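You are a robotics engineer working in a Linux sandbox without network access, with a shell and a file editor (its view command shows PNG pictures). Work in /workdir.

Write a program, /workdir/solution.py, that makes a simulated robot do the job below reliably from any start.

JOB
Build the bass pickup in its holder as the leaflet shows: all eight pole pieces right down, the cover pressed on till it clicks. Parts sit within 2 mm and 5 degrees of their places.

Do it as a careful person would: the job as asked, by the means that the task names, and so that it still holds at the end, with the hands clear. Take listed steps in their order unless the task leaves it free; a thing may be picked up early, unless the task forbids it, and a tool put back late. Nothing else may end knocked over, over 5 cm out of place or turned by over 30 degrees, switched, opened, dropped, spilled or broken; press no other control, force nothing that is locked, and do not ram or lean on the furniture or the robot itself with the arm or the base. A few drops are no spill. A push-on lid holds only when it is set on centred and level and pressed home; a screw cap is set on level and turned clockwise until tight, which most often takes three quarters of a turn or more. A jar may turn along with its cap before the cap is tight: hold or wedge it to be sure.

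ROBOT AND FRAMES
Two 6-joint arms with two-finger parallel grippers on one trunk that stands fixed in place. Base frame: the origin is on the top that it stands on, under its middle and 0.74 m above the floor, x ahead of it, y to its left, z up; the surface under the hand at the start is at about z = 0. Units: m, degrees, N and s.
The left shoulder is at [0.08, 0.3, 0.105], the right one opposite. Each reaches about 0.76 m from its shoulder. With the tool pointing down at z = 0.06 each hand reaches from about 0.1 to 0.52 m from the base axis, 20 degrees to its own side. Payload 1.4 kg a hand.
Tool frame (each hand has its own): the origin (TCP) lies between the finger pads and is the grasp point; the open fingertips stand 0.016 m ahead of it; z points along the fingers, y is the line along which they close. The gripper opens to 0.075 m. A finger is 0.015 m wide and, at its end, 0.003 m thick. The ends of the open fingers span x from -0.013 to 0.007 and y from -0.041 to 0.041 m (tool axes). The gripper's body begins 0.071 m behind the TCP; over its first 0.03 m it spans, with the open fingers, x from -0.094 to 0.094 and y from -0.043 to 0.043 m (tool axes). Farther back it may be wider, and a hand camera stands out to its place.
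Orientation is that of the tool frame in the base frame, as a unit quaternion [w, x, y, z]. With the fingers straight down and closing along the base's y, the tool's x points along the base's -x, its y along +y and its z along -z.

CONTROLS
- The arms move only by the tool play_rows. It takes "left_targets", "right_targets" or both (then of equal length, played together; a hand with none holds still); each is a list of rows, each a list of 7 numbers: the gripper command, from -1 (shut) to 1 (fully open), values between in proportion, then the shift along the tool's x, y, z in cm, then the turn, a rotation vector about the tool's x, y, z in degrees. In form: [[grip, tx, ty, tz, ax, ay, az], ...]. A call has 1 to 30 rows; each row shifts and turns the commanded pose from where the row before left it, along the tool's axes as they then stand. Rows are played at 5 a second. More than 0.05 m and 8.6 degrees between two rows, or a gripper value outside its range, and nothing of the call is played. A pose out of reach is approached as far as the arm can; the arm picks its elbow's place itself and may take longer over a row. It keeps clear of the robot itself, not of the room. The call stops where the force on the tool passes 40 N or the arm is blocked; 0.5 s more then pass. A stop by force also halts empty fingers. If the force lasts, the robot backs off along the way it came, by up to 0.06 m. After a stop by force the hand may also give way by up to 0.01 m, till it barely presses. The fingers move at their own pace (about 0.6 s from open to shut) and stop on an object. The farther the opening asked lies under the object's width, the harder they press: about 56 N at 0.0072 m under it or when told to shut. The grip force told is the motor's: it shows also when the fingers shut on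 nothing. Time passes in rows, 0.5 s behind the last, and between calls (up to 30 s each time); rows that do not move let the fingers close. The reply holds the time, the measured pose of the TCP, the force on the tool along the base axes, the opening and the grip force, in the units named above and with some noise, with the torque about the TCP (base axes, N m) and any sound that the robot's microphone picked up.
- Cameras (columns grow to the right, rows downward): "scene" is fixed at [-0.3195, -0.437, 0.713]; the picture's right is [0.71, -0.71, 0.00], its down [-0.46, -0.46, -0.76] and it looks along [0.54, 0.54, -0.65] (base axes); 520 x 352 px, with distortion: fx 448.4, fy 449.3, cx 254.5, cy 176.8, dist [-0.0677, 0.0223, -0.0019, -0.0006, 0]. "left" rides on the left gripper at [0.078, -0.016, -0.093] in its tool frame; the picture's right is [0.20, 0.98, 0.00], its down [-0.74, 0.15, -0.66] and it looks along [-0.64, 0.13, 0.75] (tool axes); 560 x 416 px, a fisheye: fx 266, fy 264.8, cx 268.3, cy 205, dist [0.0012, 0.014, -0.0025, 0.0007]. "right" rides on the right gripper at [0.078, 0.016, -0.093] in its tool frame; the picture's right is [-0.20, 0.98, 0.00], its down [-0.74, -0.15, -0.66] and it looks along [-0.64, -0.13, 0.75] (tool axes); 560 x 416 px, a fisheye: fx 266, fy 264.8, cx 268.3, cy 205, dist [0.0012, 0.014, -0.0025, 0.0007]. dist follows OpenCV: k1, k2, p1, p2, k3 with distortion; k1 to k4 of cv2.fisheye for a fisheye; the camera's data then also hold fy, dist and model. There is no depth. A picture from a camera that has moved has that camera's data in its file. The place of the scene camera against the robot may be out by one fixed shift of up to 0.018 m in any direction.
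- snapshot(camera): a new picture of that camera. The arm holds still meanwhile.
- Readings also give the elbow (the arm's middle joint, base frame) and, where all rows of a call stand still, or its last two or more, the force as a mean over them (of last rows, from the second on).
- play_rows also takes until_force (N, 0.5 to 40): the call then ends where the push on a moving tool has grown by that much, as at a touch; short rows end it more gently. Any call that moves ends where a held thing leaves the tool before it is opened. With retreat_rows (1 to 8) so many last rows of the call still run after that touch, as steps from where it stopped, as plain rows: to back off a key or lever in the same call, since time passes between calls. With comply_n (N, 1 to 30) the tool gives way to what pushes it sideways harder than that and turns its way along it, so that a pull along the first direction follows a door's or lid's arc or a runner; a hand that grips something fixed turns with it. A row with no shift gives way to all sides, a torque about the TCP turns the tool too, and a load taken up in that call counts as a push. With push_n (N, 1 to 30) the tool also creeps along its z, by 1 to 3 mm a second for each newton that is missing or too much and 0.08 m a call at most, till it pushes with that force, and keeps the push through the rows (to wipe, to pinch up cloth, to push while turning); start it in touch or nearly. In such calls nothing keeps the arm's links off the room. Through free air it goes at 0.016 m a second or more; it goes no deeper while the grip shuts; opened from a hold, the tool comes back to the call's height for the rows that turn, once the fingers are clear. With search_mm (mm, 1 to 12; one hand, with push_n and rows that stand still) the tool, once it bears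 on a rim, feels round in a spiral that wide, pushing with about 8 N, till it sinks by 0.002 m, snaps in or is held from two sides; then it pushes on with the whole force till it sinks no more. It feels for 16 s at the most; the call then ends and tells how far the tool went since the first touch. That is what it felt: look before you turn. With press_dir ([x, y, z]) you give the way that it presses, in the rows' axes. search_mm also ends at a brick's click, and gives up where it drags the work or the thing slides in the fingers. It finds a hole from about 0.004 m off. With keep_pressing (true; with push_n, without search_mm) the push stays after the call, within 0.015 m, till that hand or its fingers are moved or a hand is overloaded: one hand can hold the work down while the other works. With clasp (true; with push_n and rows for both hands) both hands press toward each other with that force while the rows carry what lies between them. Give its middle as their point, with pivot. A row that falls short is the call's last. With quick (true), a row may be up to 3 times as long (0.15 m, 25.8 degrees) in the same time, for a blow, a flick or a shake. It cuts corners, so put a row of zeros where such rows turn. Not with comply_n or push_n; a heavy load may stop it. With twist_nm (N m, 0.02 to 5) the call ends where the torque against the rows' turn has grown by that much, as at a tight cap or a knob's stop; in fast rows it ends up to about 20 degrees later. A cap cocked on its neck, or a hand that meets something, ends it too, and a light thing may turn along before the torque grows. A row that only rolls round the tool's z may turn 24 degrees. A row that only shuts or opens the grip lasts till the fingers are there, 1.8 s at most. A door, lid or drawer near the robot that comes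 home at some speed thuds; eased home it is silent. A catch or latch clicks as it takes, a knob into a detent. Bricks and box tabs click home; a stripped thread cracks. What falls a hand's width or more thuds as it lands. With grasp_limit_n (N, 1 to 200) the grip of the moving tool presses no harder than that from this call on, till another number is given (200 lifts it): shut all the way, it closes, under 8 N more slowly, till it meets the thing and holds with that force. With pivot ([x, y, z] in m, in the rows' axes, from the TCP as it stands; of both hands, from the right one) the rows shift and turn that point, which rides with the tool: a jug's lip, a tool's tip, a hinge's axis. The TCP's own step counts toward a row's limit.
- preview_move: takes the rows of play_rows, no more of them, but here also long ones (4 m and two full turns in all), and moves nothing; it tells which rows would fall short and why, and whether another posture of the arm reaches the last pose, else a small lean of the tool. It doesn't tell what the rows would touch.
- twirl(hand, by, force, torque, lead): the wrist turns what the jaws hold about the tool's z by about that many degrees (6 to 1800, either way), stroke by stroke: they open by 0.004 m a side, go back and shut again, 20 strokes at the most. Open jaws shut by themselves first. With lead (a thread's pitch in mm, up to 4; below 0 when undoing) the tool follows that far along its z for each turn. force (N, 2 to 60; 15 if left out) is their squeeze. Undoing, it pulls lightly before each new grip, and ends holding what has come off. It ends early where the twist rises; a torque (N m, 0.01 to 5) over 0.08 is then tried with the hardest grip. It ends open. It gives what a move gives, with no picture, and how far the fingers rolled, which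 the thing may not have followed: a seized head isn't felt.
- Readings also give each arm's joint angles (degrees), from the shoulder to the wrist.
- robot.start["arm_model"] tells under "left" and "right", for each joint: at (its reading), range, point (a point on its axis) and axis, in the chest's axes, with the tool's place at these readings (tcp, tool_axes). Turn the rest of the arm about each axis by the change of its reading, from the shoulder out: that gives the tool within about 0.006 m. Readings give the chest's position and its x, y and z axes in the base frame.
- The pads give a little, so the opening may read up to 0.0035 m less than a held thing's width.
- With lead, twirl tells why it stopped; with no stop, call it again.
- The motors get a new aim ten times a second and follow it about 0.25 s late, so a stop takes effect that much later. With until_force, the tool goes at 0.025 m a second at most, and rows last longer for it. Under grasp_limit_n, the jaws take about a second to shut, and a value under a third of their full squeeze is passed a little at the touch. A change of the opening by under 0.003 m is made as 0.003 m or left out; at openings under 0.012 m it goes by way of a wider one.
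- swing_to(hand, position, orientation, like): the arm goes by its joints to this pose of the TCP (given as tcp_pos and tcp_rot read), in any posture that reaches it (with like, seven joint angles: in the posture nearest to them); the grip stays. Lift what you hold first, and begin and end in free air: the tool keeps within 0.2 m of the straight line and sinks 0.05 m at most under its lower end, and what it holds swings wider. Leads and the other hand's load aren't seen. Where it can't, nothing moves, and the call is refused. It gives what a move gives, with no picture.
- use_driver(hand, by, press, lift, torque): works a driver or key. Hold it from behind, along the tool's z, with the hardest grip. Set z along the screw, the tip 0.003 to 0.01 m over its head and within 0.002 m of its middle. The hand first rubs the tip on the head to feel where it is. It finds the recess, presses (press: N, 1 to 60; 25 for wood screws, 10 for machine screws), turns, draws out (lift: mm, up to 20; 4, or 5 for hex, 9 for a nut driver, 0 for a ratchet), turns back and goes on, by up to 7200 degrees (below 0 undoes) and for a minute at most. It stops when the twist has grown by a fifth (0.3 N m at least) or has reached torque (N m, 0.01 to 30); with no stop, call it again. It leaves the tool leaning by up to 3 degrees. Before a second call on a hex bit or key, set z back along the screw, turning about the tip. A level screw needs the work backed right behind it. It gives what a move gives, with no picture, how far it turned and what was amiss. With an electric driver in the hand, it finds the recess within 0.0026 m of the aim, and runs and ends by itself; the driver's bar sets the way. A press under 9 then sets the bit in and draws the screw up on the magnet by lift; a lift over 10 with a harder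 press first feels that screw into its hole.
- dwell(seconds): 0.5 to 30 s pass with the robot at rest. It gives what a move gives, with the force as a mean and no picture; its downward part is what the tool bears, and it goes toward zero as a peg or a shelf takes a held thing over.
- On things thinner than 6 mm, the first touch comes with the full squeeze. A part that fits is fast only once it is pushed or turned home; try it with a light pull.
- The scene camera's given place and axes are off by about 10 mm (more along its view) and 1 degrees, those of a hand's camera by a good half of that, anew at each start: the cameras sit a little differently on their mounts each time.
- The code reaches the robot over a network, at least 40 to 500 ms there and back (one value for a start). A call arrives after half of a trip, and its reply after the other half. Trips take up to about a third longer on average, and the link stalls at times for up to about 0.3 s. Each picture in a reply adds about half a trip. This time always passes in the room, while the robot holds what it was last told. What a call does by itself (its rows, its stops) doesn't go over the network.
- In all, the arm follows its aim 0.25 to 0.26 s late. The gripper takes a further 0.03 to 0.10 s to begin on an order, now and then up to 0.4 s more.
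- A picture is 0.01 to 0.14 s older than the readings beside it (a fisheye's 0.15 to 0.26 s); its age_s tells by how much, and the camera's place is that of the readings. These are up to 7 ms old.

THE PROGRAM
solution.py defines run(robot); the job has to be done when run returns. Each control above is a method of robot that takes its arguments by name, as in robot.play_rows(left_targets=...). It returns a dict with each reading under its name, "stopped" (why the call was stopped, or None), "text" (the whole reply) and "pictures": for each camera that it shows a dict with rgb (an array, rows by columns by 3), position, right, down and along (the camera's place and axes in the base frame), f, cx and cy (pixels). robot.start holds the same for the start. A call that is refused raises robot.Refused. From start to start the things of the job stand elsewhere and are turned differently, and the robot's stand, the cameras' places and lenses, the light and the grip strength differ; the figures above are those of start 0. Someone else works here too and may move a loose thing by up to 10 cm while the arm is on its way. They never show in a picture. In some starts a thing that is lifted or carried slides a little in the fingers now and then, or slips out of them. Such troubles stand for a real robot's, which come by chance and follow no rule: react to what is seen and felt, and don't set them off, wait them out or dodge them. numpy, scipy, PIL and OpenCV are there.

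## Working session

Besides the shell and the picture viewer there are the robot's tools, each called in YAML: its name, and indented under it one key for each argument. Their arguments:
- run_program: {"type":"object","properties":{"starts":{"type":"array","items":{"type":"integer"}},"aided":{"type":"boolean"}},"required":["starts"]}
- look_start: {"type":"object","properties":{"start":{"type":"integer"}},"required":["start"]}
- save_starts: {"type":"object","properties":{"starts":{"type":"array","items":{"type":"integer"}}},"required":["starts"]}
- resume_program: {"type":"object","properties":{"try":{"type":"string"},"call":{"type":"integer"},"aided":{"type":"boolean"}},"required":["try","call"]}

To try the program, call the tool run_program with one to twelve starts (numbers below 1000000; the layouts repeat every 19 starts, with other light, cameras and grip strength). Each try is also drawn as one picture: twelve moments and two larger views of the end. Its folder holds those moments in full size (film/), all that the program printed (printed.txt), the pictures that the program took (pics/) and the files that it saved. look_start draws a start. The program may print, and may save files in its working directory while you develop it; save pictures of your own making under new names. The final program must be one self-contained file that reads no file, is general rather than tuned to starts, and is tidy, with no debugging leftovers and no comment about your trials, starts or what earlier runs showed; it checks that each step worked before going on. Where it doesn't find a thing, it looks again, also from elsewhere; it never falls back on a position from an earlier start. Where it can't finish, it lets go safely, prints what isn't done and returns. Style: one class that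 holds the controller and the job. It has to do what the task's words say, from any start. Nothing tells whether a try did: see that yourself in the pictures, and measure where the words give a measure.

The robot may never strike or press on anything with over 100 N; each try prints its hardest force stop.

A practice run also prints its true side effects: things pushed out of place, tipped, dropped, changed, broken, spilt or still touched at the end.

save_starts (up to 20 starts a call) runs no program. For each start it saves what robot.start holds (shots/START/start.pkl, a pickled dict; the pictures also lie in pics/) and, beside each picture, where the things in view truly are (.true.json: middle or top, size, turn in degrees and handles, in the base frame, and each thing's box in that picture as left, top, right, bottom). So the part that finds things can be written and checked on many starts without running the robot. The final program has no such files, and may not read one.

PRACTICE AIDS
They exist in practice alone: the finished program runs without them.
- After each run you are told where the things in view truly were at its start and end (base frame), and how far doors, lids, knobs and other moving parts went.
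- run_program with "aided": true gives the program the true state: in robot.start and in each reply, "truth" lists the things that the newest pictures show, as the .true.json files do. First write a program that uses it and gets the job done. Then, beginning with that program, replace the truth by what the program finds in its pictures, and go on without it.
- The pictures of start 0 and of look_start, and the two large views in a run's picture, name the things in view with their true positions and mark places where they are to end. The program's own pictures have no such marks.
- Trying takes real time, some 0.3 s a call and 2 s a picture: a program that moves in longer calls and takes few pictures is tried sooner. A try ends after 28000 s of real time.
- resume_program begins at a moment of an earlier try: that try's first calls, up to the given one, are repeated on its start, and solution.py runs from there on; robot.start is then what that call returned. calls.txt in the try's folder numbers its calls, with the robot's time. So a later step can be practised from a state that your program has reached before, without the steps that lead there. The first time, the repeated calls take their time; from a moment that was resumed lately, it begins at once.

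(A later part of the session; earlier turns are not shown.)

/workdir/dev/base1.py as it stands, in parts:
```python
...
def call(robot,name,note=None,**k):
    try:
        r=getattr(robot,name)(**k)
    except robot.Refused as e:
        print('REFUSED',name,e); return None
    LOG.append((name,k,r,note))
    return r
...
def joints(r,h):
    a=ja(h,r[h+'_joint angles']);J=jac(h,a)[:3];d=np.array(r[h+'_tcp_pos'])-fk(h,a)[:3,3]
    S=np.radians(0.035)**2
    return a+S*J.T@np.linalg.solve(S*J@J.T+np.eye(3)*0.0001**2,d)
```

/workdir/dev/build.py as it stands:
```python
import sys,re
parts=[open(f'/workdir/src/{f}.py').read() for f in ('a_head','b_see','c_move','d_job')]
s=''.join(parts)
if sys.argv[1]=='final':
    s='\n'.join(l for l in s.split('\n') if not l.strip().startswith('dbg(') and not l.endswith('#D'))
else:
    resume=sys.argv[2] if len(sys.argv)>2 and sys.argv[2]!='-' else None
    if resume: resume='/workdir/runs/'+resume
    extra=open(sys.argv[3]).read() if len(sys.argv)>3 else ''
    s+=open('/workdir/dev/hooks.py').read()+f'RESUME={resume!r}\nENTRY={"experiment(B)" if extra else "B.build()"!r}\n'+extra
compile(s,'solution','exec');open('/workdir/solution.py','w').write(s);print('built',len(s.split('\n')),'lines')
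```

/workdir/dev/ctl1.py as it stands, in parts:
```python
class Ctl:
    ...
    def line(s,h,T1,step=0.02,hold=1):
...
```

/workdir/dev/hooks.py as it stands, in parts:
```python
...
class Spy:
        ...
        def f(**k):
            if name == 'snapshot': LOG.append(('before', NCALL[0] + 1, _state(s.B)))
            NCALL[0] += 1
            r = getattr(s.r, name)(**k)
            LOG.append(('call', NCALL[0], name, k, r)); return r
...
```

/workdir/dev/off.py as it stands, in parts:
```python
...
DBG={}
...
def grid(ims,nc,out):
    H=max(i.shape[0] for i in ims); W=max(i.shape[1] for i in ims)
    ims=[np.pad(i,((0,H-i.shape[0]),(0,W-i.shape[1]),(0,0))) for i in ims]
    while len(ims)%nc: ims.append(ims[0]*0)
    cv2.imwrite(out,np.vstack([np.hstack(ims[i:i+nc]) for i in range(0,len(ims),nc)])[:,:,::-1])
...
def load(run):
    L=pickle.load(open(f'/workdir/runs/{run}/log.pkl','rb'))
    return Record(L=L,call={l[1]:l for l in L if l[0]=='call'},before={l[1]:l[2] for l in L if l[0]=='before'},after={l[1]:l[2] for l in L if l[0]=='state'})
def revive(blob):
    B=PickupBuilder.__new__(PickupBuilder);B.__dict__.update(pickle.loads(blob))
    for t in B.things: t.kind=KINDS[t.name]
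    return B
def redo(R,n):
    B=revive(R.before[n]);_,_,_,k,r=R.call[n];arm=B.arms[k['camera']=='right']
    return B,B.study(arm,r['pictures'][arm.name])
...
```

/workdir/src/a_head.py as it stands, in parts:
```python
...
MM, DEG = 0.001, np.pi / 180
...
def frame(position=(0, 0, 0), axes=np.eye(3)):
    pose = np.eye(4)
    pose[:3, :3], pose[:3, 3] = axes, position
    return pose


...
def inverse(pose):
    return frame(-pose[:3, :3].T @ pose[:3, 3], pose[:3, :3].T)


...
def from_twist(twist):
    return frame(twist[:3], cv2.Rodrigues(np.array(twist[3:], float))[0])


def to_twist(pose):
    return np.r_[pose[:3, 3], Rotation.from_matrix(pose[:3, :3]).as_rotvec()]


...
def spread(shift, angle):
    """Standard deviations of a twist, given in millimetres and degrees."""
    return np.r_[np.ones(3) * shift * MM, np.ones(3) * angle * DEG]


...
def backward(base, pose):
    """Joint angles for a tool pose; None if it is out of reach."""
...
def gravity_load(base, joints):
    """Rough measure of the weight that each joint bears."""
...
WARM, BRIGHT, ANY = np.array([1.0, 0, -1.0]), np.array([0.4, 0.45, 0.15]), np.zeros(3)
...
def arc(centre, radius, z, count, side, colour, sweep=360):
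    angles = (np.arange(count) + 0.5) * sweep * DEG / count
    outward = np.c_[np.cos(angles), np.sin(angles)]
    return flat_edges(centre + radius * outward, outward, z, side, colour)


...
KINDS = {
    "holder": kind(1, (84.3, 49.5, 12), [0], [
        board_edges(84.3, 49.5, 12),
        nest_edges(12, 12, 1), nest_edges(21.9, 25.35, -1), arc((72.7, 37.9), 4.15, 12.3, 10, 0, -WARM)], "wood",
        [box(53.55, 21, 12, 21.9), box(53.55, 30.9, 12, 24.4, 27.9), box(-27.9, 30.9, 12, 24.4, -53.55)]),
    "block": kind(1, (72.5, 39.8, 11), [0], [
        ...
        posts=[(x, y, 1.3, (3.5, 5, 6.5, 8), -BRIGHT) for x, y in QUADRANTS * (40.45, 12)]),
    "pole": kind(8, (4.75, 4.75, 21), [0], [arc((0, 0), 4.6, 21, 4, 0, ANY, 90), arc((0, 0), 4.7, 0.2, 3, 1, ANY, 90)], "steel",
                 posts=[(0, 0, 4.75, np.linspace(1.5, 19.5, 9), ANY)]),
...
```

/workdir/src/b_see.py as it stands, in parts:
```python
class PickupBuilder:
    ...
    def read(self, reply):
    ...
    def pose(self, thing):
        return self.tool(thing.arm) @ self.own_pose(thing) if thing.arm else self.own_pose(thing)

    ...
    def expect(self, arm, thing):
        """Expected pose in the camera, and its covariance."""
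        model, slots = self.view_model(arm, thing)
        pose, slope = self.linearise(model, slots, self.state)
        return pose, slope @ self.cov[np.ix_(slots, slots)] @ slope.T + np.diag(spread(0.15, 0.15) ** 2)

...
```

View /workdir/tmp/a.png

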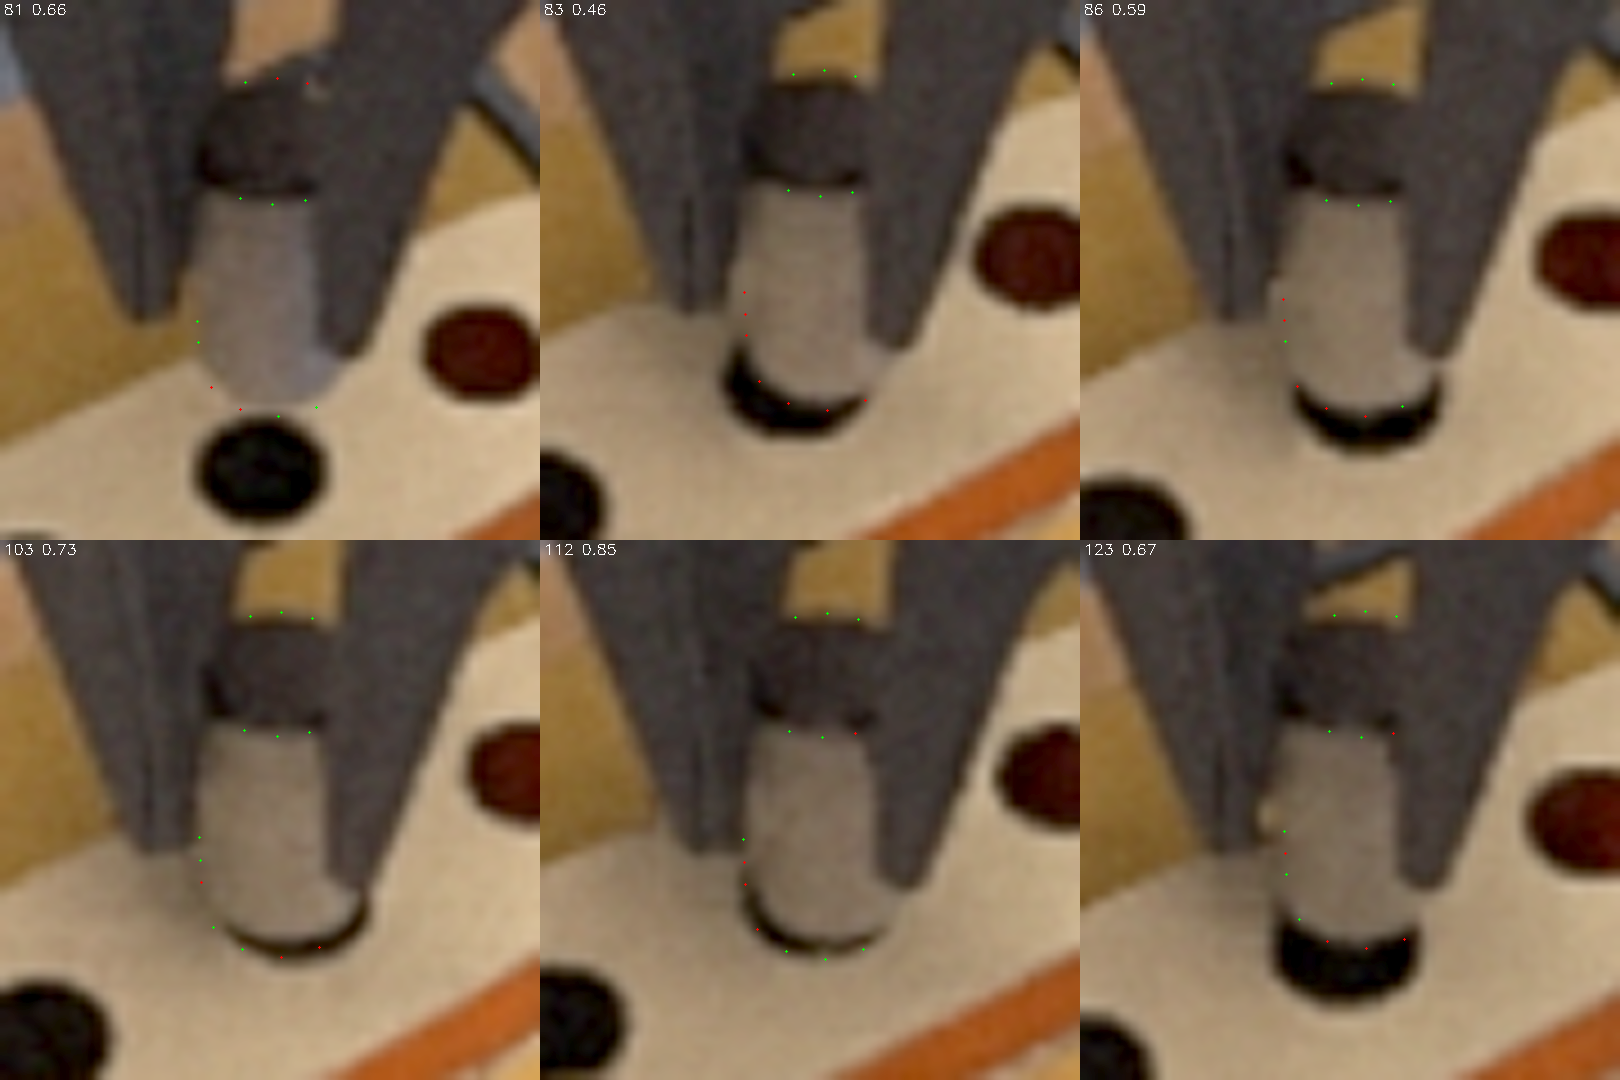

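```bash
cd /workdir && cat tmp/t5.py | head -30; cat > tmp/h5.py <<'E'
exec(open('/workdir/dev/off.py').read())
R=load('013_start1')
for zt,rt,zf in ((21,4.6,0.2),(21,4.6,1.0),(21,4.6,1.4),(20.5,4.7,1.0),(21,4.2,1.2)):
    KINDS['pole'].edges=np.vstack([arc((0, 0), rt, zt, 4, 0, ANY, 90), arc((0, 0), 4.7, zf, 3, 1, ANY, 90)]);out=[]
    DBG['track']=lambda B,s,t,f: t.arm and out.append(np.r_[f.match,f.surprise,to_twist(inverse(B.expect(s.arm,t)[0])@f.pose)[[0,1,2,4]]/spread(1,1)[[0,1,2,4]],f.swell])
    for n in (81,83,86,94,103,112,123,126): redo(R,n)
    print(zt,rt,zf,np.mean(out,0),np.std(out,0))
E
python3 tmp/h5.py
```

```text
exec(open('dev/off.py').read())
NM={'pickup baseplate':'plate','pickup coil':'coil','pickup cover':'cover','pole block':'block','pole piece':'pole'}
sur=[];det=[]
DBG['track']=lambda B,s,t,f:sur.append((t.name,f.match,f.surprise))
DBG['detect']=lambda B,s,n,g,sc,f:f and det.append((n,g[:3,3],f.match,0,np.linalg.norm(f.pose[:3,3])))
DBG['study']=lambda B,s,l:l and print('    lost',[(t.name,B.pose(t)[:2,3]) for t in l])
alld=[]
for st in range(int(sys.argv[1]),19,2):
    det.clear();t0=time.time();B,tr=replay(st)
    tr=[t for t in json.load(open(glob.glob(f'shots/{st}/pics/*scene.true.json')[0]))['things']]+tr
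    T={}
    for u in tr: T[u['name'],tuple(np.round(u['centre'][:2],2))]=u
    miss=[];err=[];used=set()
    for u in T.values():
        if u['name'] in NM:
            c=[(np.linalg.norm(B.pose(t)[:2,3]-u['centre'][:2]),id(t)) for t in B.named(NM[u['name']])]
            if c and min(c)[0]<0.01: err.append(min(c)[0]);used.add(min(c)[1])
            else: miss.append((NM[u['name']],u['centre'][:2]))
    for d in det:
        c=[np.linalg.norm(d[1][:2]-u['centre'][:2]) for u in T.values() if NM.get(u['name'])==d[0]]
        alld.append((d[0],bool(c) and min(c)<0.02,*d[2:]))
    lf=B.find_leaflet();u=[u for u in T.values() if u['name']=='leaflet'][0];y=u['yaw']*DEG+np.pi/2
    print(st,'%.0fs'%(time.time()-t0),'maxerr %.1f'%(1000*max(err)),'miss',miss,'false',[(t.name,B.pose(t)[:3,3],t.sightings) for t in B.things if id(t) not in used and t.name!='holder'],
      'leaf',lf and (moved(inverse(level(*u['centre'][:2],0,y)),lf[0][:3,3])[:2]*1000,round((yaw_of(lf[0])-y)/DEG,1),round(lf[1],3)),flush=True)
for n in ('plate','pole'):
    a=np.array([s[1:] for s in sur if s[0]==n])
    print(n,len(a),'match',np.percentile(a[:,0],[2,5,10,25,50]),'surprise',np.percentile(a[:,1],[50,75,90,97]))
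    for ok in (True,False):
        a=np.array([d[2:] for d in alld if d[0]==n and d[1]==ok])
        if len(a): print('  det',ok,len(a),np.percentile(a[:,0],[0,5,10,25,50,75,90,100]))
21 4.6 0.2 [ 0.66  4.04  0.11 -0.1  -0.34 -0.75 -0.17] [0.1  2.09 0.59 0.23 0.26 0.84 0.09]
21 4.6 1.0 [ 0.8   3.88  0.08 -0.09 -0.36 -0.7  -0.15] [0.11 2.11 0.61 0.19 0.24 0.89 0.15]
21 4.6 1.4 [ 0.8   2.8  -0.02 -0.12 -0.3  -0.59 -0.14] [0.09 1.39 0.49 0.17 0.21 0.73 0.13]
20.5 4.7 1.0 [ 0.81  1.41  0.31 -0.11 -0.17 -0.57 -0.05] [0.06 0.84 0.2  0.14 0.14 0.24 0.07]
21 4.2 1.2 [ 0.77  2.77 -0.26 -0.14 -0.08 -0.59 -0.34] [0.08 1.8  0.5  0.19 0.23 0.7  0.19]
```

```bash
cd /workdir && sed -i 's/arc((0, 0), 4.6, 21, 4, 0, ANY, 90), arc((0, 0), 4.7, 0.2, 3, 1, ANY, 90)/arc((0, 0), 4.7, 20.4, 4, 0, ANY, 90), arc((0, 0), 4.7, 0.9, 3, 1, ANY, 90)/' src/a_head.py && python3 dev/build.py dev 011_start1/cp_69.pkl && (nohup python3 tmp/t5.py 1 > tmp/t5_1.txt 2>&1 &)
```

```text
built 1447 lines
```

resume_program:
  try: "011_start1"
  call: 69
  aided: true

```text
start 1: the program ran to its end; ended at 805 s after 257 calls; force stops 0; side effects: none; picture: runs/014_start1/film.png
truly, at the start (base frame, m): pickup baseplate middle [0.191, 0.207, 0.023], turned -102.0 degrees; pickup coil middle [0.397, 0.042, 0.007], turned -100.0 degrees; pickup coil middle [0.392, 0.258, 0.007], turned -175.0 degrees; pole piece middle [0.245, -0.145, 0.015], turned -79.0 degrees; pole piece middle [0.387, -0.259, 0.011], turned 53.0 degrees; pole piece middle [0.274, -0.065, 0.015], turned -79.0 degrees; pole piece middle [0.281, -0.101, 0.015], turned -79.0 degrees; pole piece middle [0.288, -0.136, 0.015], turned -79.0 degrees; pole piece middle [0.275, -0.252, 0.011], turned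 -150.0 degrees; pickup cover middle [0.415, -0.157, 0.009], turned -92.0 degrees; leaflet middle [0.605, 0.152, 0.133], turned -92.0 degrees; pole block middle [0.263, -0.123, 0.006], turned -79.0 degrees; plate rest middle [0.191, 0.207, 0.009], turned -102.0 degrees
truly, at the end (base frame, m): pickup baseplate middle [0.312, 0.075, 0.027], turned -90.0 degrees; pickup coil middle [0.323, 0.075, 0.032], turned -90.0 degrees; pickup coil middle [0.299, 0.075, 0.032], turned 90.0 degrees; pickup cover middle [0.415, -0.157, 0.009], turned -92.0 degrees; plate rest middle [0.191, 0.207, 0.009], turned -102.0 degrees; pole block middle [0.265, -0.122, 0.006], turned -79.0 degrees; leaflet middle [0.605, 0.152, 0.133], turned -92.0 degrees
Trying again: the fingers did not get round the pole.
Trying again: the fingers did not get round the pole.
Trying again: the fingers did not get round the pole.
Trying again: the fingers did not get round the pole.
Trying again: the fingers did not get round the pole.
Traceback (most recent call last):
  File "solution.py", line 1439, in run
    eval(ENTRY)
    ~~~~^^^^^^^
  File "<string>", line 1, in <module>
  File "solution.py", line 1374, in build
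    self.fill("pole", coil, (x, 0, 0))
    ~~~~~~~~~^^^^^^^^^^^^^^^^^^^^^^^^^
  File "solution.py", line 1317, in fill
    plan = self.choose(seat) or self.search(seat)
                                ~~~~~~~~~~~^^^^^^
  File "solution.py", line 1355, in search
    raise RuntimeError(f"no {seat.name} was found within reach")
RuntimeError: no pole was found within reach
```

```bash
cd /workdir; cat tmp/t5_1.txt; cut -c1-230 runs/014_start1/log.txt | grep -v nudge | head -230
```

```text
1 7s maxerr 2.7 miss [] false [('pole', array([ 0.39, -0.26, -0.  ]), 1)] leaf (array([-97.33, -30.02]), np.float64(0.0), np.float64(0.275))
3 7s maxerr 1.2 miss [] false [] leaf (array([-96.53, -41.94]), np.float64(1.0), np.float64(0.283))
5 7s maxerr 2.6 miss [] false [] leaf (array([-93.27, -52.86]), np.float64(-1.0), np.float64(0.275))
7 7s maxerr 1.8 miss [] false [] leaf (array([-92.91,  21.5 ]), np.float64(0.0), np.float64(0.243))
9 8s maxerr 1.7 miss [] false [] leaf (array([-92.27, -56.48]), np.float64(1.0), np.float64(0.275))
11 6s maxerr 2.1 miss [] false [] leaf (array([-94.56,  18.49]), np.float64(1.0), np.float64(0.253))
13 8s maxerr 1.8 miss [] false [] leaf (array([-93.39,   8.1 ]), np.float64(0.0), np.float64(0.235))
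15 8s maxerr 2.5 miss [('pole', [0.135, -0.079])] false [] leaf (array([-92.98,   5.79]), np.float64(0.0), np.float64(0.253))
17 5s maxerr 2.9 miss [] false [] leaf None
plate 24 match [0.47 0.79 0.89 0.91 0.97] surprise [1.82 2.91 3.92 7.48]
  det True 14 [0.16 0.5  0.68 0.91 0.97 1.   1.   1.  ]
  det False 29 [0.03 0.04 0.04 0.12 0.18 0.34 0.43 0.96]
pole 150 match [0.12 0.57 0.64 0.71 0.78] surprise [1.29 2.35 3.97 5.92]
  det True 75 [0.42 0.65 0.69 0.77 0.85 0.9  0.95 1.  ]
  det False 17 [0.14 0.14 0.15 0.2  0.24 0.35 0.41 0.51]
 71 === fill coil left lean 5.000 cost 1.903 [0.4  0.04 0.  ]
 73    look left +pla:0.97/3 +coi:1.00/2 
 74      settle 0 [ 1.46  1.73 -0.   -0.16 -0.08  0.12] h 13.1
 75      settle 1 [ 0.06 -0.1  -0.   -0.55  0.18  0.  ] h 13.2
 76 lowered, left 2.098
 77 opening 0.021
 77 in hand [ 0.47 -0.57 -2.1  -0.29 -0.34 -0.11]
 80    look left +pla:0.94/2 *coi:0.83/3 +coi:0.80/0 [T-E [ 0.29 -0.22  0.1 ] tilt 1/0.8] 
 81      settle 0 [ 3.02 -2.42 -0.   -0.86 -0.62 -0.04] h 7.0
 82      settle 1 [-0.05 -0.22 -0.   -0.25 -0.04  0.1 ] h 6.8
 83    look left +pla:0.92/1 *coi:0.86/0 +coi:0.79/0 [T-E [ 0.48 -0.31  0.78] tilt 1/0.8] 
 83      settle 0 [ 0.22 -0.88 -0.   -0.21 -0.13  0.06] h 6.8
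 84      settle 1 [ 0.66  1.54 -0.    0.19 -0.2   0.14] h 6.6
 85      settle 2 [ 0.15  0.54 -0.   -0.12  0.01 -0.16] h 6.7
 86      settle 3 [ 0.02  0.43 -0.   -0.16  0.1  -0.14] h 6.7
 87 touch: depth 1.030 miss [ 0.1   0.64  0.   -0.15  0.15 -0.09] force [0.1 0.8 1.9]
 88 pressed: depth [0.51 0.73 4.79] force [ 1.5 -0.7  8.8]
 92    look left +pla:1.00/1 +coi:0.95/1 +coi:0.79/1 [T-E [ 0.38 -0.42 -0.21] tilt 0/0.3] 
 92 seated [ 0.   -0.21  0.21  0.2  -0.01 -0.  ]
 92 CHECKPOINT
 92 === fill pole left lean 5.000 cost 0.928 [ 0.22  0.08 -0.  ]
 94    look left +pla:0.78/0 +coi:1.00/3 +coi:1.00/3 [T-E [ 0.26 -0.36 -0.09] tilt 0/0.3] 
 95      settle 0 [ 0.29 -0.67 -0.   -0.15 -0.09 -0.21] h 14.7
 96 lowered, left 0.254
 97 opening 0.008
 97 in hand [ 0.7   0.22 -0.41 -0.01 -0.11  0.  ]
100    look left +pla:0.84/2 +coi:1.00/1 +coi:1.00/0 *pol:0.93/0 [T-E [ 0.61 -0.01  0.16] tilt 0/0.6] 
101      settle 0 [ 0.81  0.31 -0.   -0.19  0.02  0.27] h 4.9
102    look left +pla:0.83/1 +coi:0.99/0 +coi:1.00/1 *pol:0.93/0 [T-E [0.15 0.19 0.1 ] tilt 1/0.7] 
102      settle 0 [ 0.53  0.88 -0.   -0.15 -0.04  0.25] h 4.9
103      settle 1 [-0.48 -0.28 -0.   -0.44  0.28  0.59] h 4.5
104      settle 2 [-0.21 -0.33 -0.   -0.34  0.15  1.06] h 4.6
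105 touch: depth 1.415 miss [-0.15 -0.18  0.   -0.33  0.15  1.08] force [-1.7 -0.5  2.4]
106 pressed: depth [ 0.38 -0.44 12.61] force [ 0.  -0.9  4.6]
110    look left +pla:0.86/2 +coi:0.99/0 +coi:0.99/1 +pol:0.69/2 [T-E [ 0.12 -0.32 -1.34] tilt 0/0.2] 
110 seated [ 0.18  0.03  1.37 -0.    0.1  -1.06]
110 CHECKPOINT
110 === fill pole right lean 10.000 cost 2.185 [ 0.27 -0.25 -0.  ]
113    look right [T-E [ 0.11 -0.34 -1.35] tilt 0/0.2] 
114      settle 0 [-0.46 -0.32 -0.07 -0.09  0.18  0.16] h 15.3
115 lowered, left -2.172
116 opening 0.008
116 in hand [ 0.25 -0.47  2.   -0.06 -0.21  0.  ]
119    look right +pla:0.88/2 +coi:0.97/4 +coi:0.98/1 *pol:0.76/1 [T-E [ 0.72 -0.37  0.35] tilt 0/0.2] 
121      settle 0 [-1.68  0.    0.   -0.18  0.12  0.15] h -0.4
123      settle 1 [ 0.27  0.18  0.   -0.18 -0.21  2.2 ] h -1.1
124    look right +pla:0.87/2 +coi:0.97/2 +coi:0.90/1 *pol:0.57/1 [T-E [ 0.59 -0.17  0.5 ] tilt 0/0.5] 
125      settle 0 [-0.28 -0.05  0.   -0.5  -0.12  2.17] h -0.5
126 touch: depth 1.552 miss [ 0.05 -0.32  0.   -0.65 -0.05  2.13] force [-3.8 -6.7 -0.2]
127 pressed: depth [ 0.27 -0.27  9.93] force [-0.4 -1.2  3.7]
128 pressed: depth [ 0.67  0.8  10.75] force [1.1 1.3 8. ]
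132    look right +pla:0.86/2 +coi:0.99/1 +coi:0.93/3 +pol:0.55/1 +pol:0.64/4 [T-E [ 0.46 -0.21  0.54] tilt 0/0.0] 
132 seated [-0.11  0.11 -0.47 -0.09 -0.06 -2.05]
132 CHECKPOINT
132 === fill pole right lean 10.000 cost 1.826 [ 0.39 -0.26 -0.  ]
135    look right [T-E [ 0.45 -0.25  0.54] tilt 0/0.0] 
136      settle 0 [-0.2  -0.66 -0.03  0.12 -0.17 -0.11] h 15.3
137 lowered, left -0.455
138 opening 0.008
138 in hand [-0.12 -0.79  0.45  0.11 -0.14 -0.  ]
141    look right +pla:0.89/1 +coi:0.99/1 +coi:0.92/1 +pol:0.45/1 *pol:0.78/2 +pol:0.67/4 [T-E [ 0.45 -0.25  0.56] tilt 0/0.0] [T-E [-0.02 -0.57  0.67] tilt 0/0.4] 
143      settle 0 [-0.54  0.35 -0.   -0.05 -0.06  0.16] h 0.3
144    look right +pla:0.84/1 +coi:0.96/1 +coi:0.85/3 *pol:0.68/1 [T-E [-0.27 -0.76  0.85] tilt 0/0.5] 
145      settle 0 [-0.8  -0.04 -0.   -0.4   0.04  0.15] h 0.5
147      settle 1 [ 0.42 -0.19 -0.   -0.41 -0.13  1.19] h 0.3
148 touch: depth 1.415 miss [ 0.65 -0.37  0.   -0.44 -0.12  1.16] force [-2.2 -5.8  0.7]
149 pressed: depth [-0.37 -0.1  11.12] force [-1.4 -2.8  5.2]
153    look right +pla:0.85/1 +coi:0.92/1 +coi:0.92/2 +pol:0.66/1 [T-E [ 0.3  -1.21  0.57] tilt 0/0.1] 
153 seated [-0.11 -0.03 -0.46  0.07 -0.06 -1.13]
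153 CHECKPOINT
153 === fill pole right lean 10.000 cost 2.370 [ 0.29 -0.14  0.  ]
155    look right +pla:0.90/2 +coi:0.96/1 +coi:0.92/1 +pol:0.68/0 pol:0.53/4 [T-E [ 0.29 -1.26  0.68] tilt 0/0.1] 
156      settle 0 [ 0.37  0.55 -0.04  0.2  -0.12 -0.06] h 14.3
157 lowered, left -1.487
158 opening 0.008
158 in hand [ 1.2  -0.24  1.51  0.03 -0.42 -0.  ]
161    look right +pla:0.91/1 +coi:0.92/2 +coi:1.00/2 +pol:0.78/0 +pol:0.53/2 *pol:0.80/1 +pol:0.69/14 [T-E [ 0.2  -1.21  0.53] tilt 0/0.2] [T-E [ 0.33 -0.7   0.41] tilt 0/0.2] 
163      settle 0 [-0.58  1.74 -0.    0.05  0.24  0.12] h 2.4
164      settle 1 [-0.11 -0.18 -0.   -0.39  0.18  1.77] h 2.2
165    look right +pla:0.90/1 +coi:0.90/2 +coi:0.90/4 +pol:0.62/3 +pol:0.74/0 *pol:0.84/3 pol:0.54/1 +pol:0.73/8 [T-E [ 0.02 -0.35 -0.23] tilt 1/1.2] 
165      settle 0 [-0.22 -0.9  -0.   -0.77  0.35  1.81] h 2.4
166      settle 1 [ 0.29 -0.34 -0.   -0.64  0.34  1.59] h 2.6
167 touch: depth 1.242 miss [ 0.43 -0.18  0.   -0.64  0.34  1.59] force [-3.2 -7.  -0.3]
168 pressed: depth [ 1.63 -0.49 10.67] force [0.8 2.7 6.9]
172    look right +pla:0.91/1 +coi:0.88/2 +coi:0.95/2 +pol:0.66/4 +pol:0.69/0 +pol:0.52/0 +pol:0.59/3 [T-E [ 0.29 -1.2   0.2 ] tilt 0/0.1] 
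172 seated [-0.08 -0.06 -0.02  0.03 -0.03 -1.62]
172 CHECKPOINT
172 === fill pole left lean 10.000 cost 2.456 [ 0.27 -0.06  0.  ]
175    look left blo:1.00/12 +pla:0.92/0 +coi:1.00/3 +coi:1.00/7 +pol:0.94/0 +pol:0.98/0 [T-E [ 0.32 -1.14  0.24] tilt 0/0.0] 
176      settle 0 [ 1.85  0.46 -0.   -0.01 -0.05  0.16] h 8.7
177      settle 1 [ 0.48 -0.5  -0.   -0.24  0.26  2.31] h 8.6
178 lowered, left 3.642
178 SETBACK the fingers did not get round the pole
178 CHECKPOINT
178 === fill pole left lean 10.000 cost 2.157 [ 0.27 -0.06  0.  ]
180    look left blo:1.00/24 +pla:0.96/1 +coi:1.00/0 +coi:1.00/6 +pol:0.95/0 +pol:0.91/0 [T-E [ 0.36 -1.14  0.26] tilt 0/0.0] 
181      settle 0 [ 1.33  0.64 -0.   -0.25 -0.05  0.48] h 9.0
182      settle 1 [ 0.31 -0.26 -0.   -0.42  0.16  2.07] h 8.7
183 lowered, left 3.408
184 opening 0.008
184 in hand [-0.41  0.01 -3.37 -0.37  0.22 -0.  ]
187    look left +pla:0.82/6 +coi:1.00/2 +coi:0.99/3 +pol:0.73/1 +pol:0.73/1 +pol:0.73/0 *pol:0.72/2 +pol:0.75/6 [T-E [ 0.31 -1.11  0.32] tilt 0/0.1] [T-E [ 0.67 -0.71 -0.06] tilt 1/0.3] 
188      settle 0 [ 0.12  0.8  -0.    0.06  0.26  0.11] h 4.0
189    look left +pla:0.80/2 +coi:0.98/1 +coi:0.99/4 +pol:0.95/1 +pol:0.90/1 +pol:0.91/0 *pol:0.94/3 +pol:0.86/3 [T-E [ 0.97 -0.45  0.11] tilt 0/0.9] 
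189      settle 0 [-0.8   1.02 -0.    0.11  0.4   0.  ] h 4.0
190      settle 1 [ 0.11 -0.22 -0.    0.03  0.13  2.54] h 3.8
191 touch: depth 1.143 miss [ 0.3  -0.22  0.    0.04  0.13  2.55] force [-0.1  0.8  1.2]
192 pressed: depth [-0.41 -0.08 13.51] force [1.1 0.  3.3]
196    look left +pla:0.81/5 +coi:0.96/1 +coi:0.98/3 +pol:0.80/1 +pol:0.91/2 +pol:0.93/0 +pol:0.84/1 +pol:0.82/3 [T-E [0.21 0.15 1.02] tilt 0/0.5] 
196 seated [-0.01 -0.03 -0.94  0.04  0.02 -2.51]
196 CHECKPOINT
196 === fill pole left lean 10.000 cost 2.855 [ 0.28 -0.1   0.  ]
198    look left blo:1.00/13 pol:0.54/9 [T-E [0.27 0.18 1.  ] tilt 0/0.5] 
199      settle 0 [ 0.05  0.58 -0.   -0.11  0.41 -0.01] h 8.2
200 lowered, left 3.983
200 SETBACK the fingers did not get round the pole
200 CHECKPOINT
200 === fill pole left lean 10.000 cost 2.842 [ 0.28 -0.1   0.  ]
202    look left [T-E [0.3  0.17 1.  ] tilt 0/0.5] 
203      settle 0 [ 1.63  0.25 -0.   -0.18  0.12  0.27] h 7.7
204      settle 1 [ 0.02 -0.23 -0.   -0.27  0.42  2.21] h 7.8
205 lowered, left 4.754
205 SETBACK the fingers did not get round the pole
205 CHECKPOINT
205 === fill pole left lean 10.000 cost 2.847 [ 0.28 -0.1   0.  ]
207    look left [T-E [0.32 0.17 1.  ] tilt 0/0.5] 
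208      settle 0 [ 0.68  1.31 -0.   -0.14 -0.05  0.28] h 9.3
209      settle 1 [-0.41  0.68 -0.   -0.27  0.19  1.83] h 8.9
210 lowered, left 3.893
210 SETBACK the fingers did not get round the pole
210 CHECKPOINT
210 === fill pole left lean 10.000 cost 2.850 [ 0.28 -0.1   0.  ]
212    look left [T-E [0.33 0.17 0.99] tilt 0/0.5] 
213      settle 0 [ 1.65  0.02 -0.   -0.27  0.03  0.21] h 7.4
214      settle 1 [-0.79  1.18 -0.    0.01  0.57  2.07] h 7.2
215      settle 2 [-0.55  0.98 -0.    0.05  0.53  1.75] h 6.1
216 lowered, left 6.129
216 SETBACK the fingers did not get round the pole
216 CHECKPOINT
216 === fill pole left lean 10.000 cost 2.845 [ 0.28 -0.1   0.  ]
218    look left pol:0.54/2 [T-E [0.33 0.18 0.99] tilt 0/0.5] 
219      settle 0 [ 2.25 -0.25 -0.   -0.27 -0.11  0.28] h 7.5
220      settle 1 [ 0.51 -1.06 -0.   -0.4   0.2   2.37] h 7.5
221      settle 2 [-0.5   0.1  -0.   -0.11  0.36  2.24] h 7.6
222 lowered, left 1.359
223 opening 0.008
223 in hand [-0.67  0.03 -1.22 -0.39  0.26 -0.  ]
226    look left +pla:0.97/2 +coi:1.00/1 +coi:0.99/4 +pol:0.77/1 +pol:0.95/1 +pol:0.82/0 *pol:0.88/5 +pol:0.68/2 +pol:0.73/1 [T-E [ 1.2  -0.23 -0.03] tilt 1/0.2] 
227      settle 0 [ 0.53  0.36 -0.   -0.24 -0.17  0.13] h 4.4
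228    look left +pla:0.73/1 +coi:0.98/0 +coi:1.00/4 +pol:0.87/0 +pol:0.91/0 +pol:0.91/0 *pol:0.94/1 +pol:0.73/1 +pol:0.97/2 [T-E [ 1.19 -0.65 -0.35] tilt 1/0.5] 
228      settle 0 [ 0.15  0.71 -0.   -0.19  0.13  0.18] h 4.4
229      settle 1 [ 0.09 -0.41 -0.   -0.32  0.07  0.77] h 4.4
230 touch: depth 1.490 miss [ 0.24 -0.5   0.   -0.4   0.12  0.82] force [-1.6  1.5  2. ]
231 pressed: depth [ 0.7  -0.05 12.96] force [ 2.2 -2.6  4.8]
235    look left +pla:0.73/1 +coi:0.94/5 +coi:1.00/5 +pol:0.98/1 +pol:0.99/0 +pol:0.91/0 +pol:0.80/1 +pol:0.70/3 +pol:0.78/2 [T-E [ 0.66 -0.12  0.75] tilt 0/0.5] 
235 seated [-0.16  0.18 -0.71 -0.17 -0.06 -0.81]
235 CHECKPOINT
235 === fill pole right lean 10.000 cost 2.985 [ 0.24 -0.14  0.  ]
238    look right +pla:0.72/0 +coi:0.86/2 +coi:0.79/3 pol:0.43/7 [T-E [ 0.62 -0.11  0.73] tilt 0/0.5] 
239      settle 0 [ 0.9   0.54 -0.05  0.09  0.13 -0.02] h 14.2
240      settle 1 [ 0.66  0.77 -0.05  0.09  0.22 -0.32] h 14.0
241 lowered, left -2.327
242 opening 0.008
242 in hand [ 1.66 -0.13  2.39  0.16 -0.4  -0.  ]
245    look right blo:1.00/25 +pla:0.73/1 +coi:0.98/6 +coi:1.00/5 +pol:0.86/0 +pol:0.78/1 +pol:0.82/0 *pol:0.79/1 +pol:0.77/1 +pol:0.86/0 +pol:0.73/0 [T-E [ 0.2  -0.02  0.62] tilt 0/0.4] 
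247      settle 0 [-0.63  0.84  0.   -0.1   0.   -0.03] h -0.3
249      settle 1 [-0.58  0.1   0.   -0.26 -0.04  0.26] h -0.1
250    look right +pla:0.91/2 +coi:0.93/4 +coi:1.00/6 +pol:0.82/0 +pol:0.83/0 +pol:0.89/0 *pol:0.93/1 +pol:0.55/3 +pol:0.77/0 +pol:0.86/1 [T-E [ 0.23 -0.48  0.14] tilt 1/0.3] 
251      settle 0 [-0.26  0.08 -0.   -0.19  0.23  0.24] h 1.8
252 touch: depth 0.202 miss [ 0.18 -0.69  0.   -0.36  0.24  0.16] force [-1.7 -4.5  0.3]
253 pressed: depth [-0.51  0.21  8.6 ] force [0.9 0.8 3.1]
254 pressed: depth [ 0.32  0.02 11.03] force [ 3.2  4.3 10.3]
258    look right +pla:0.90/1 +coi:0.95/2 +coi:1.00/1 +pol:0.78/0 +pol:0.80/0 +pol:0.86/1 +pol:0.68/1 +pol:0.64/7 +pol:0.68/0 +pol:0.84/2 [T-E [ 0.42 -0.75 -0.26] tilt 0/0.5] 
258 seated [-0.04 -0.14  0.25  0.24  0.   -0.24]
258 CHECKPOINT
261    look left +pla:1.00/0 +coi:1.00/5 +coi:0.99/3 +pol:0.55/3 +pol:0.50/4 +pol:0.73/7 +pol:0.73/2 +pol:0.73/6 +pol:0.70/3 +pol:1.00/10 [T-E [ 0.71 -0.74 -0.49] tilt 0/0.5] 
264    look right +pla:0.83/0 +coi:1.00/2 +coi:0.97/3 +pol:0.68/0 +pol:0.91/0 +pol:0.91/0 +pol:0.86/5 +pol:0.82/2 +pol:0.91/3 +pol:0.89/1 [T-E [ 0.62 -0.69 -0.15] tilt 0/0.6] 
267    look left +pla:1.00/3 +coi:0.99/2 +coi:0.99/2 +pol:0.55/0 +pol:0.59/3 +pol:0.64/6 +pol:0.86/1 +pol:0.95/2 +pol:0.82/1 +pol:0.95/0 [T-E [ 0.65 -0.69 -0.13] tilt 0/0.5] 
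270    look right +pla:0.99/1 +coi:0.99/3 +coi:0.99/1 +pol:0.86/2 +pol:0.95/0 +pol:0.91/0 +pol:0.91/4 +pol:0.91/0 +pol:0.95/1 +pol:0.91/2 [T-E [ 0.57 -0.65  0.1 ] tilt 0/0.6] 
273    look left +pla:0.88/1 +coi:1.00/3 +coi:0.98/3 +pol:0.77/1 +pol:0.82/1 +pol:0.86/1 +pol:0.86/2 +pol:0.86/2 +pol:0.82/0 +pol:0.77/2 [T-E [ 0.58 -0.67  0.17] tilt 0/0.6] 
276    look right +pla:0.85/1 +coi:0.94/13 +coi:0.89/0 [T-E [ 0.59 -0.65  0.17] tilt 0/0.6] 
279    look left +pla:0.89/1 +coi:1.00/3 +coi:1.00/2 +pol:0.73/0 +pol:0.77/0 +pol:0.77/0 +pol:0.91/1 +pol:0.77/1 +pol:0.77/0 +pol:0.77/1 [T-E [ 0.66 -0.64  0.2 ] tilt 0/0.6] 
282    look right +pla:0.89/0 +coi:0.97/6 +coi:1.00/1 +pol:0.93/1 +pol:0.95/1 +pol:0.91/2 [T-E [ 0.7  -0.65  0.24] tilt 0/0.7] 
285    look left +pla:1.00/2 +coi:1.00/4 +coi:0.87/3 +pol:0.73/3 +pol:0.73/1 +pol:0.77/3 +pol:0.77/4 +pol:0.64/6 +pol:0.77/5 +pol:0.64/3 [T-E [ 0.78 -0.62  0.13] tilt 0/0.8] 
288    look right +coi:1.00/0 +coi:1.00/2 +pol:0.88/0 [T-E [ 0.78 -0.62  0.13] tilt 0/0.8] 
292    look left +coi:1.00/6 +pol:0.77/0 +pol:0.73/1 +pol:0.58/8 [T-E [ 0.79 -0.62  0.12] tilt 0/0.8] 
297    look right [T-E [ 0.79 -0.6   0.12] tilt 0/0.8] 
302    look left +pla:0.99/0 +coi:0.94/5 [T-E [-23.2   -0.61   0.12] tilt 0/0.8] 
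307    look right [T-E [-23.17  -0.62   0.12] tilt 0/0.8] 
311    look left +pla:1.00/0 +coi:1.00/3 +coi:1.00/2 +pol:0.77/0 +pol:0.74/0 +pol:0.82/0 +pol:0.73/0 +pol:0.77/1 +pol:0.73/1 [T-E [ 0.86 -0.62  0.12] tilt 0/0.8] 
314    look right [T-E [ 0.86 -0.63  0.12] tilt 0/0.8] 
317    look left [T-E [-23.14  -0.63   0.12] tilt 0/0.8] 
320    look right [T-E [-23.15  -0.63   0.12] tilt 0/0.8] 
323    look left [T-E [-23.15  -0.63   0.12] tilt 0/0.8] 
326    look right [T-E [-23.15  -0.63   0.12] tilt 0/0.8] 
326 Traceback (most recent call last):
  File "solution.py", line 1439, in run
    eval(ENTRY)
    ~~~~^^^^^^^
  File "<string>", line 1, in <module>
  File "solution.py", line 1374, in build
    self.fill("pole", coil, (x, 0, 0))
    ~~~~~~~~~^^^^^^^^^^^^^^^^^^^^^^^^^
  File "solution.py", line 1317, in fill
    plan = self.choose(seat) or self.search(seat)
                                ~~~~~~~~~~~^^^^^^
  File "solution.py", line 1355, in search
    raise RuntimeError(f"no {seat.name} was found within reach")
RuntimeError: no pole was found within reach

326 real 1075.596 cpu 56.945 pics 57
```

View /workdir/runs/014_start1/film.png

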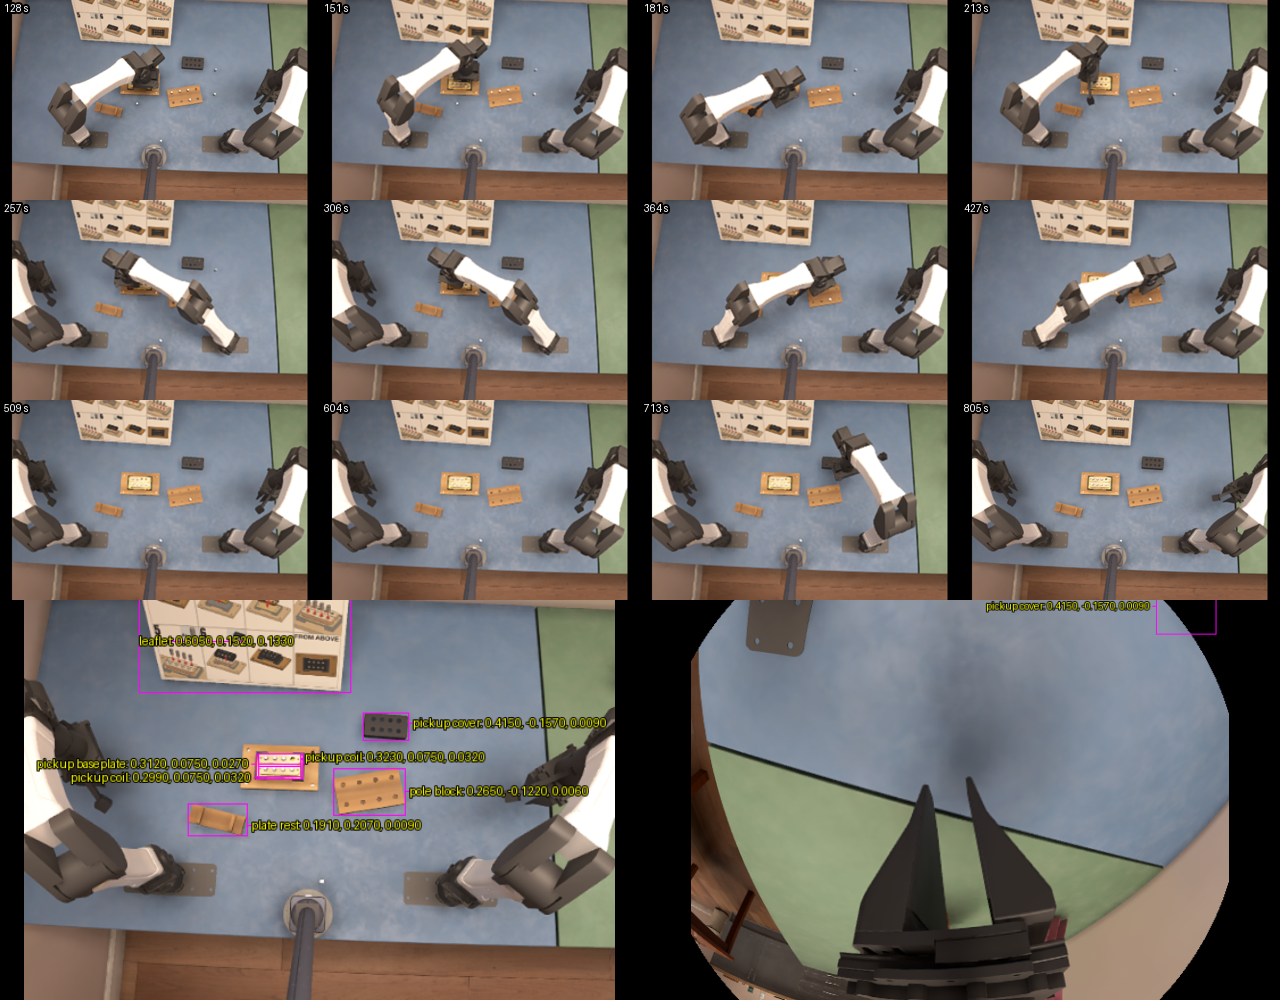

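```bash
cd /workdir && cat > tmp/l1.py <<'E'
exec(open('/workdir/dev/off.py').read())
def landings(run):
    R=load(run);B=revive(R.before[min(R.before)]);aims={};out=[]
    for n in sorted(R.call):
        _,_,name,k,r=R.call[n]
        if name=='snapshot': continue
        if name=='swing_to':
            arm=B.arms[k['hand']=='right'];w,x,y,z=k['orientation'];aims[arm.name]=frame(k['position'],Rotation.from_quat([x,y,z,w]).as_matrix());B.read(r);continue
        arm=B.arms['right_targets' in k]
        if arm.name not in aims: aims[arm.name]=revive(R.before[min(R.before)]).arms['right_targets' in k].aim
        T=aims[arm.name];cs=[backward(arm.base,T)];q0=arm.joints.copy()
        for row in k[arm.name+'_targets']: T=T@from_twist(np.array(row[1:])*spread(10,1));cs.append(backward(arm.base,T))
        aims[arm.name]=T;B.read(r);cs=np.array(cs)
        if len(cs)>4 and abs(cs[-2]-cs[-3]).max()<3e-4 and abs(cs[-1]-cs[-2]).max()>1e-3:
            out.append((n,arm.side,(cs[-2]-arm.joints)/DEG,(arm.joints-q0)/DEG,(cs[-2]-cs[max(0,len(cs)-8)])/DEG,gravity_load(arm.base,arm.joints),arm.joints/DEG))
    return out
if __name__=='__main__':
    import matplotlib;matplotlib.use('Agg');import matplotlib.pyplot as plt
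E
python3 -c "import matplotlib" ; cat > tmp/l2.py <<'E'
__name__='x';exec(open('/workdir/tmp/l1.py').read())
O=sum((landings(r) for r in sys.argv[1:]),[])
ims=[]
for side in (1,-1):
  for j in range(6):
    im=np.full((420,280,3),255,np.uint8)
    for y in range(-3,4): cv2.line(im,(0,210-60*y),(280,210-60*y),(200,200,200))
    L=np.array([o[5] for o in O])[:,j if j in(1,2,3) else 1];lo,hi=L.min(),L.max()
    for o,l in zip(O,L):
        if o[1]==side and abs(o[4][j])>0.9 and abs(o[3][j])>0.15: cv2.circle(im,(int(10+260*(l-lo)/(hi-lo)),int(210-60*o[2][j])),3,(255,0,0) if o[4][j]>0 else (0,0,255),-1)
    cv2.putText(im,f'{side} J{j+1} {lo:.1f}..{hi:.1f}',(3,14),0,0.5,(0,0,0));im[:,-1]=0;ims.append(im)
grid(ims,6,'/workdir/tmp/a.png')
E
python3 tmp/l2.py 014_start1; python3 - <<'E'
exec(open('/workdir/dev/off.py').read())
R=load('014_start1');B=revive(R.after[max(R.after)])
print([(t.name,B.pose(t)[:3,3].round(3),t.sightings) for t in B.things if not t.seat])
print([t for t in json.load(open(glob.glob('/workdir/shots/1/pics/*scene.true.json')[0]))['things'] if 'piece' in t['name']])
E
```

```text
[('cover', array([ 0.41, -0.16,  0.  ]), 38), ('block', array([ 0.26, -0.12,  0.  ]), 43), ('holder', array([ 0.31,  0.07, -0.  ]), 65), ('pole', array([ 0.07, -0.03,  0.  ]), 4)]
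[{'name': 'pole piece', 'centre': [0.245, -0.145, 0.015], 'size': [0.01, 0.01, 0.021], 'yaw': -79.0, 'tilt': 0, 'foot_top_z': [0.004, 0.025]}, {'name': 'pole piece', 'centre': [0.387, -0.259, 0.011], 'size': [0.01, 0.01, 0.021], 'yaw': 53.0, 'tilt': 0, 'foot_top_z': [0.0, 0.021], 'box': [355, 121, 361, 127]}, {'name': 'pole piece', 'centre': [0.274, -0.065, 0.015], 'size': [0.01, 0.01, 0.021], 'yaw': -79.0, 'tilt': 0, 'foot_top_z': [0.004, 0.025]}, {'name': 'pole piece', 'centre': [0.281, -0.101, 0.015], 'size': [0.01, 0.01, 0.021], 'yaw': -79.0, 'tilt': 0, 'foot_top_z': [0.004, 0.025]}, {'name': 'pole piece', 'centre': [0.288, -0.136, 0.015], 'size': [0.01, 0.01, 0.021], 'yaw': -79.0, 'tilt': 0, 'foot_top_z': [0.004, 0.025]}, {'name': 'pole piece', 'centre': [0.275, -0.252, 0.011], 'size': [0.01, 0.01, 0.021], 'yaw': -150.0, 'tilt': 0, 'foot_top_z': [0.0, 0.021], 'box': [353, 163, 359, 169]}]Traceback (most recent call last):
  File "<string>", line 1, in <module>
    import matplotlib
ModuleNotFoundError: No module named 'matplotlib'
```

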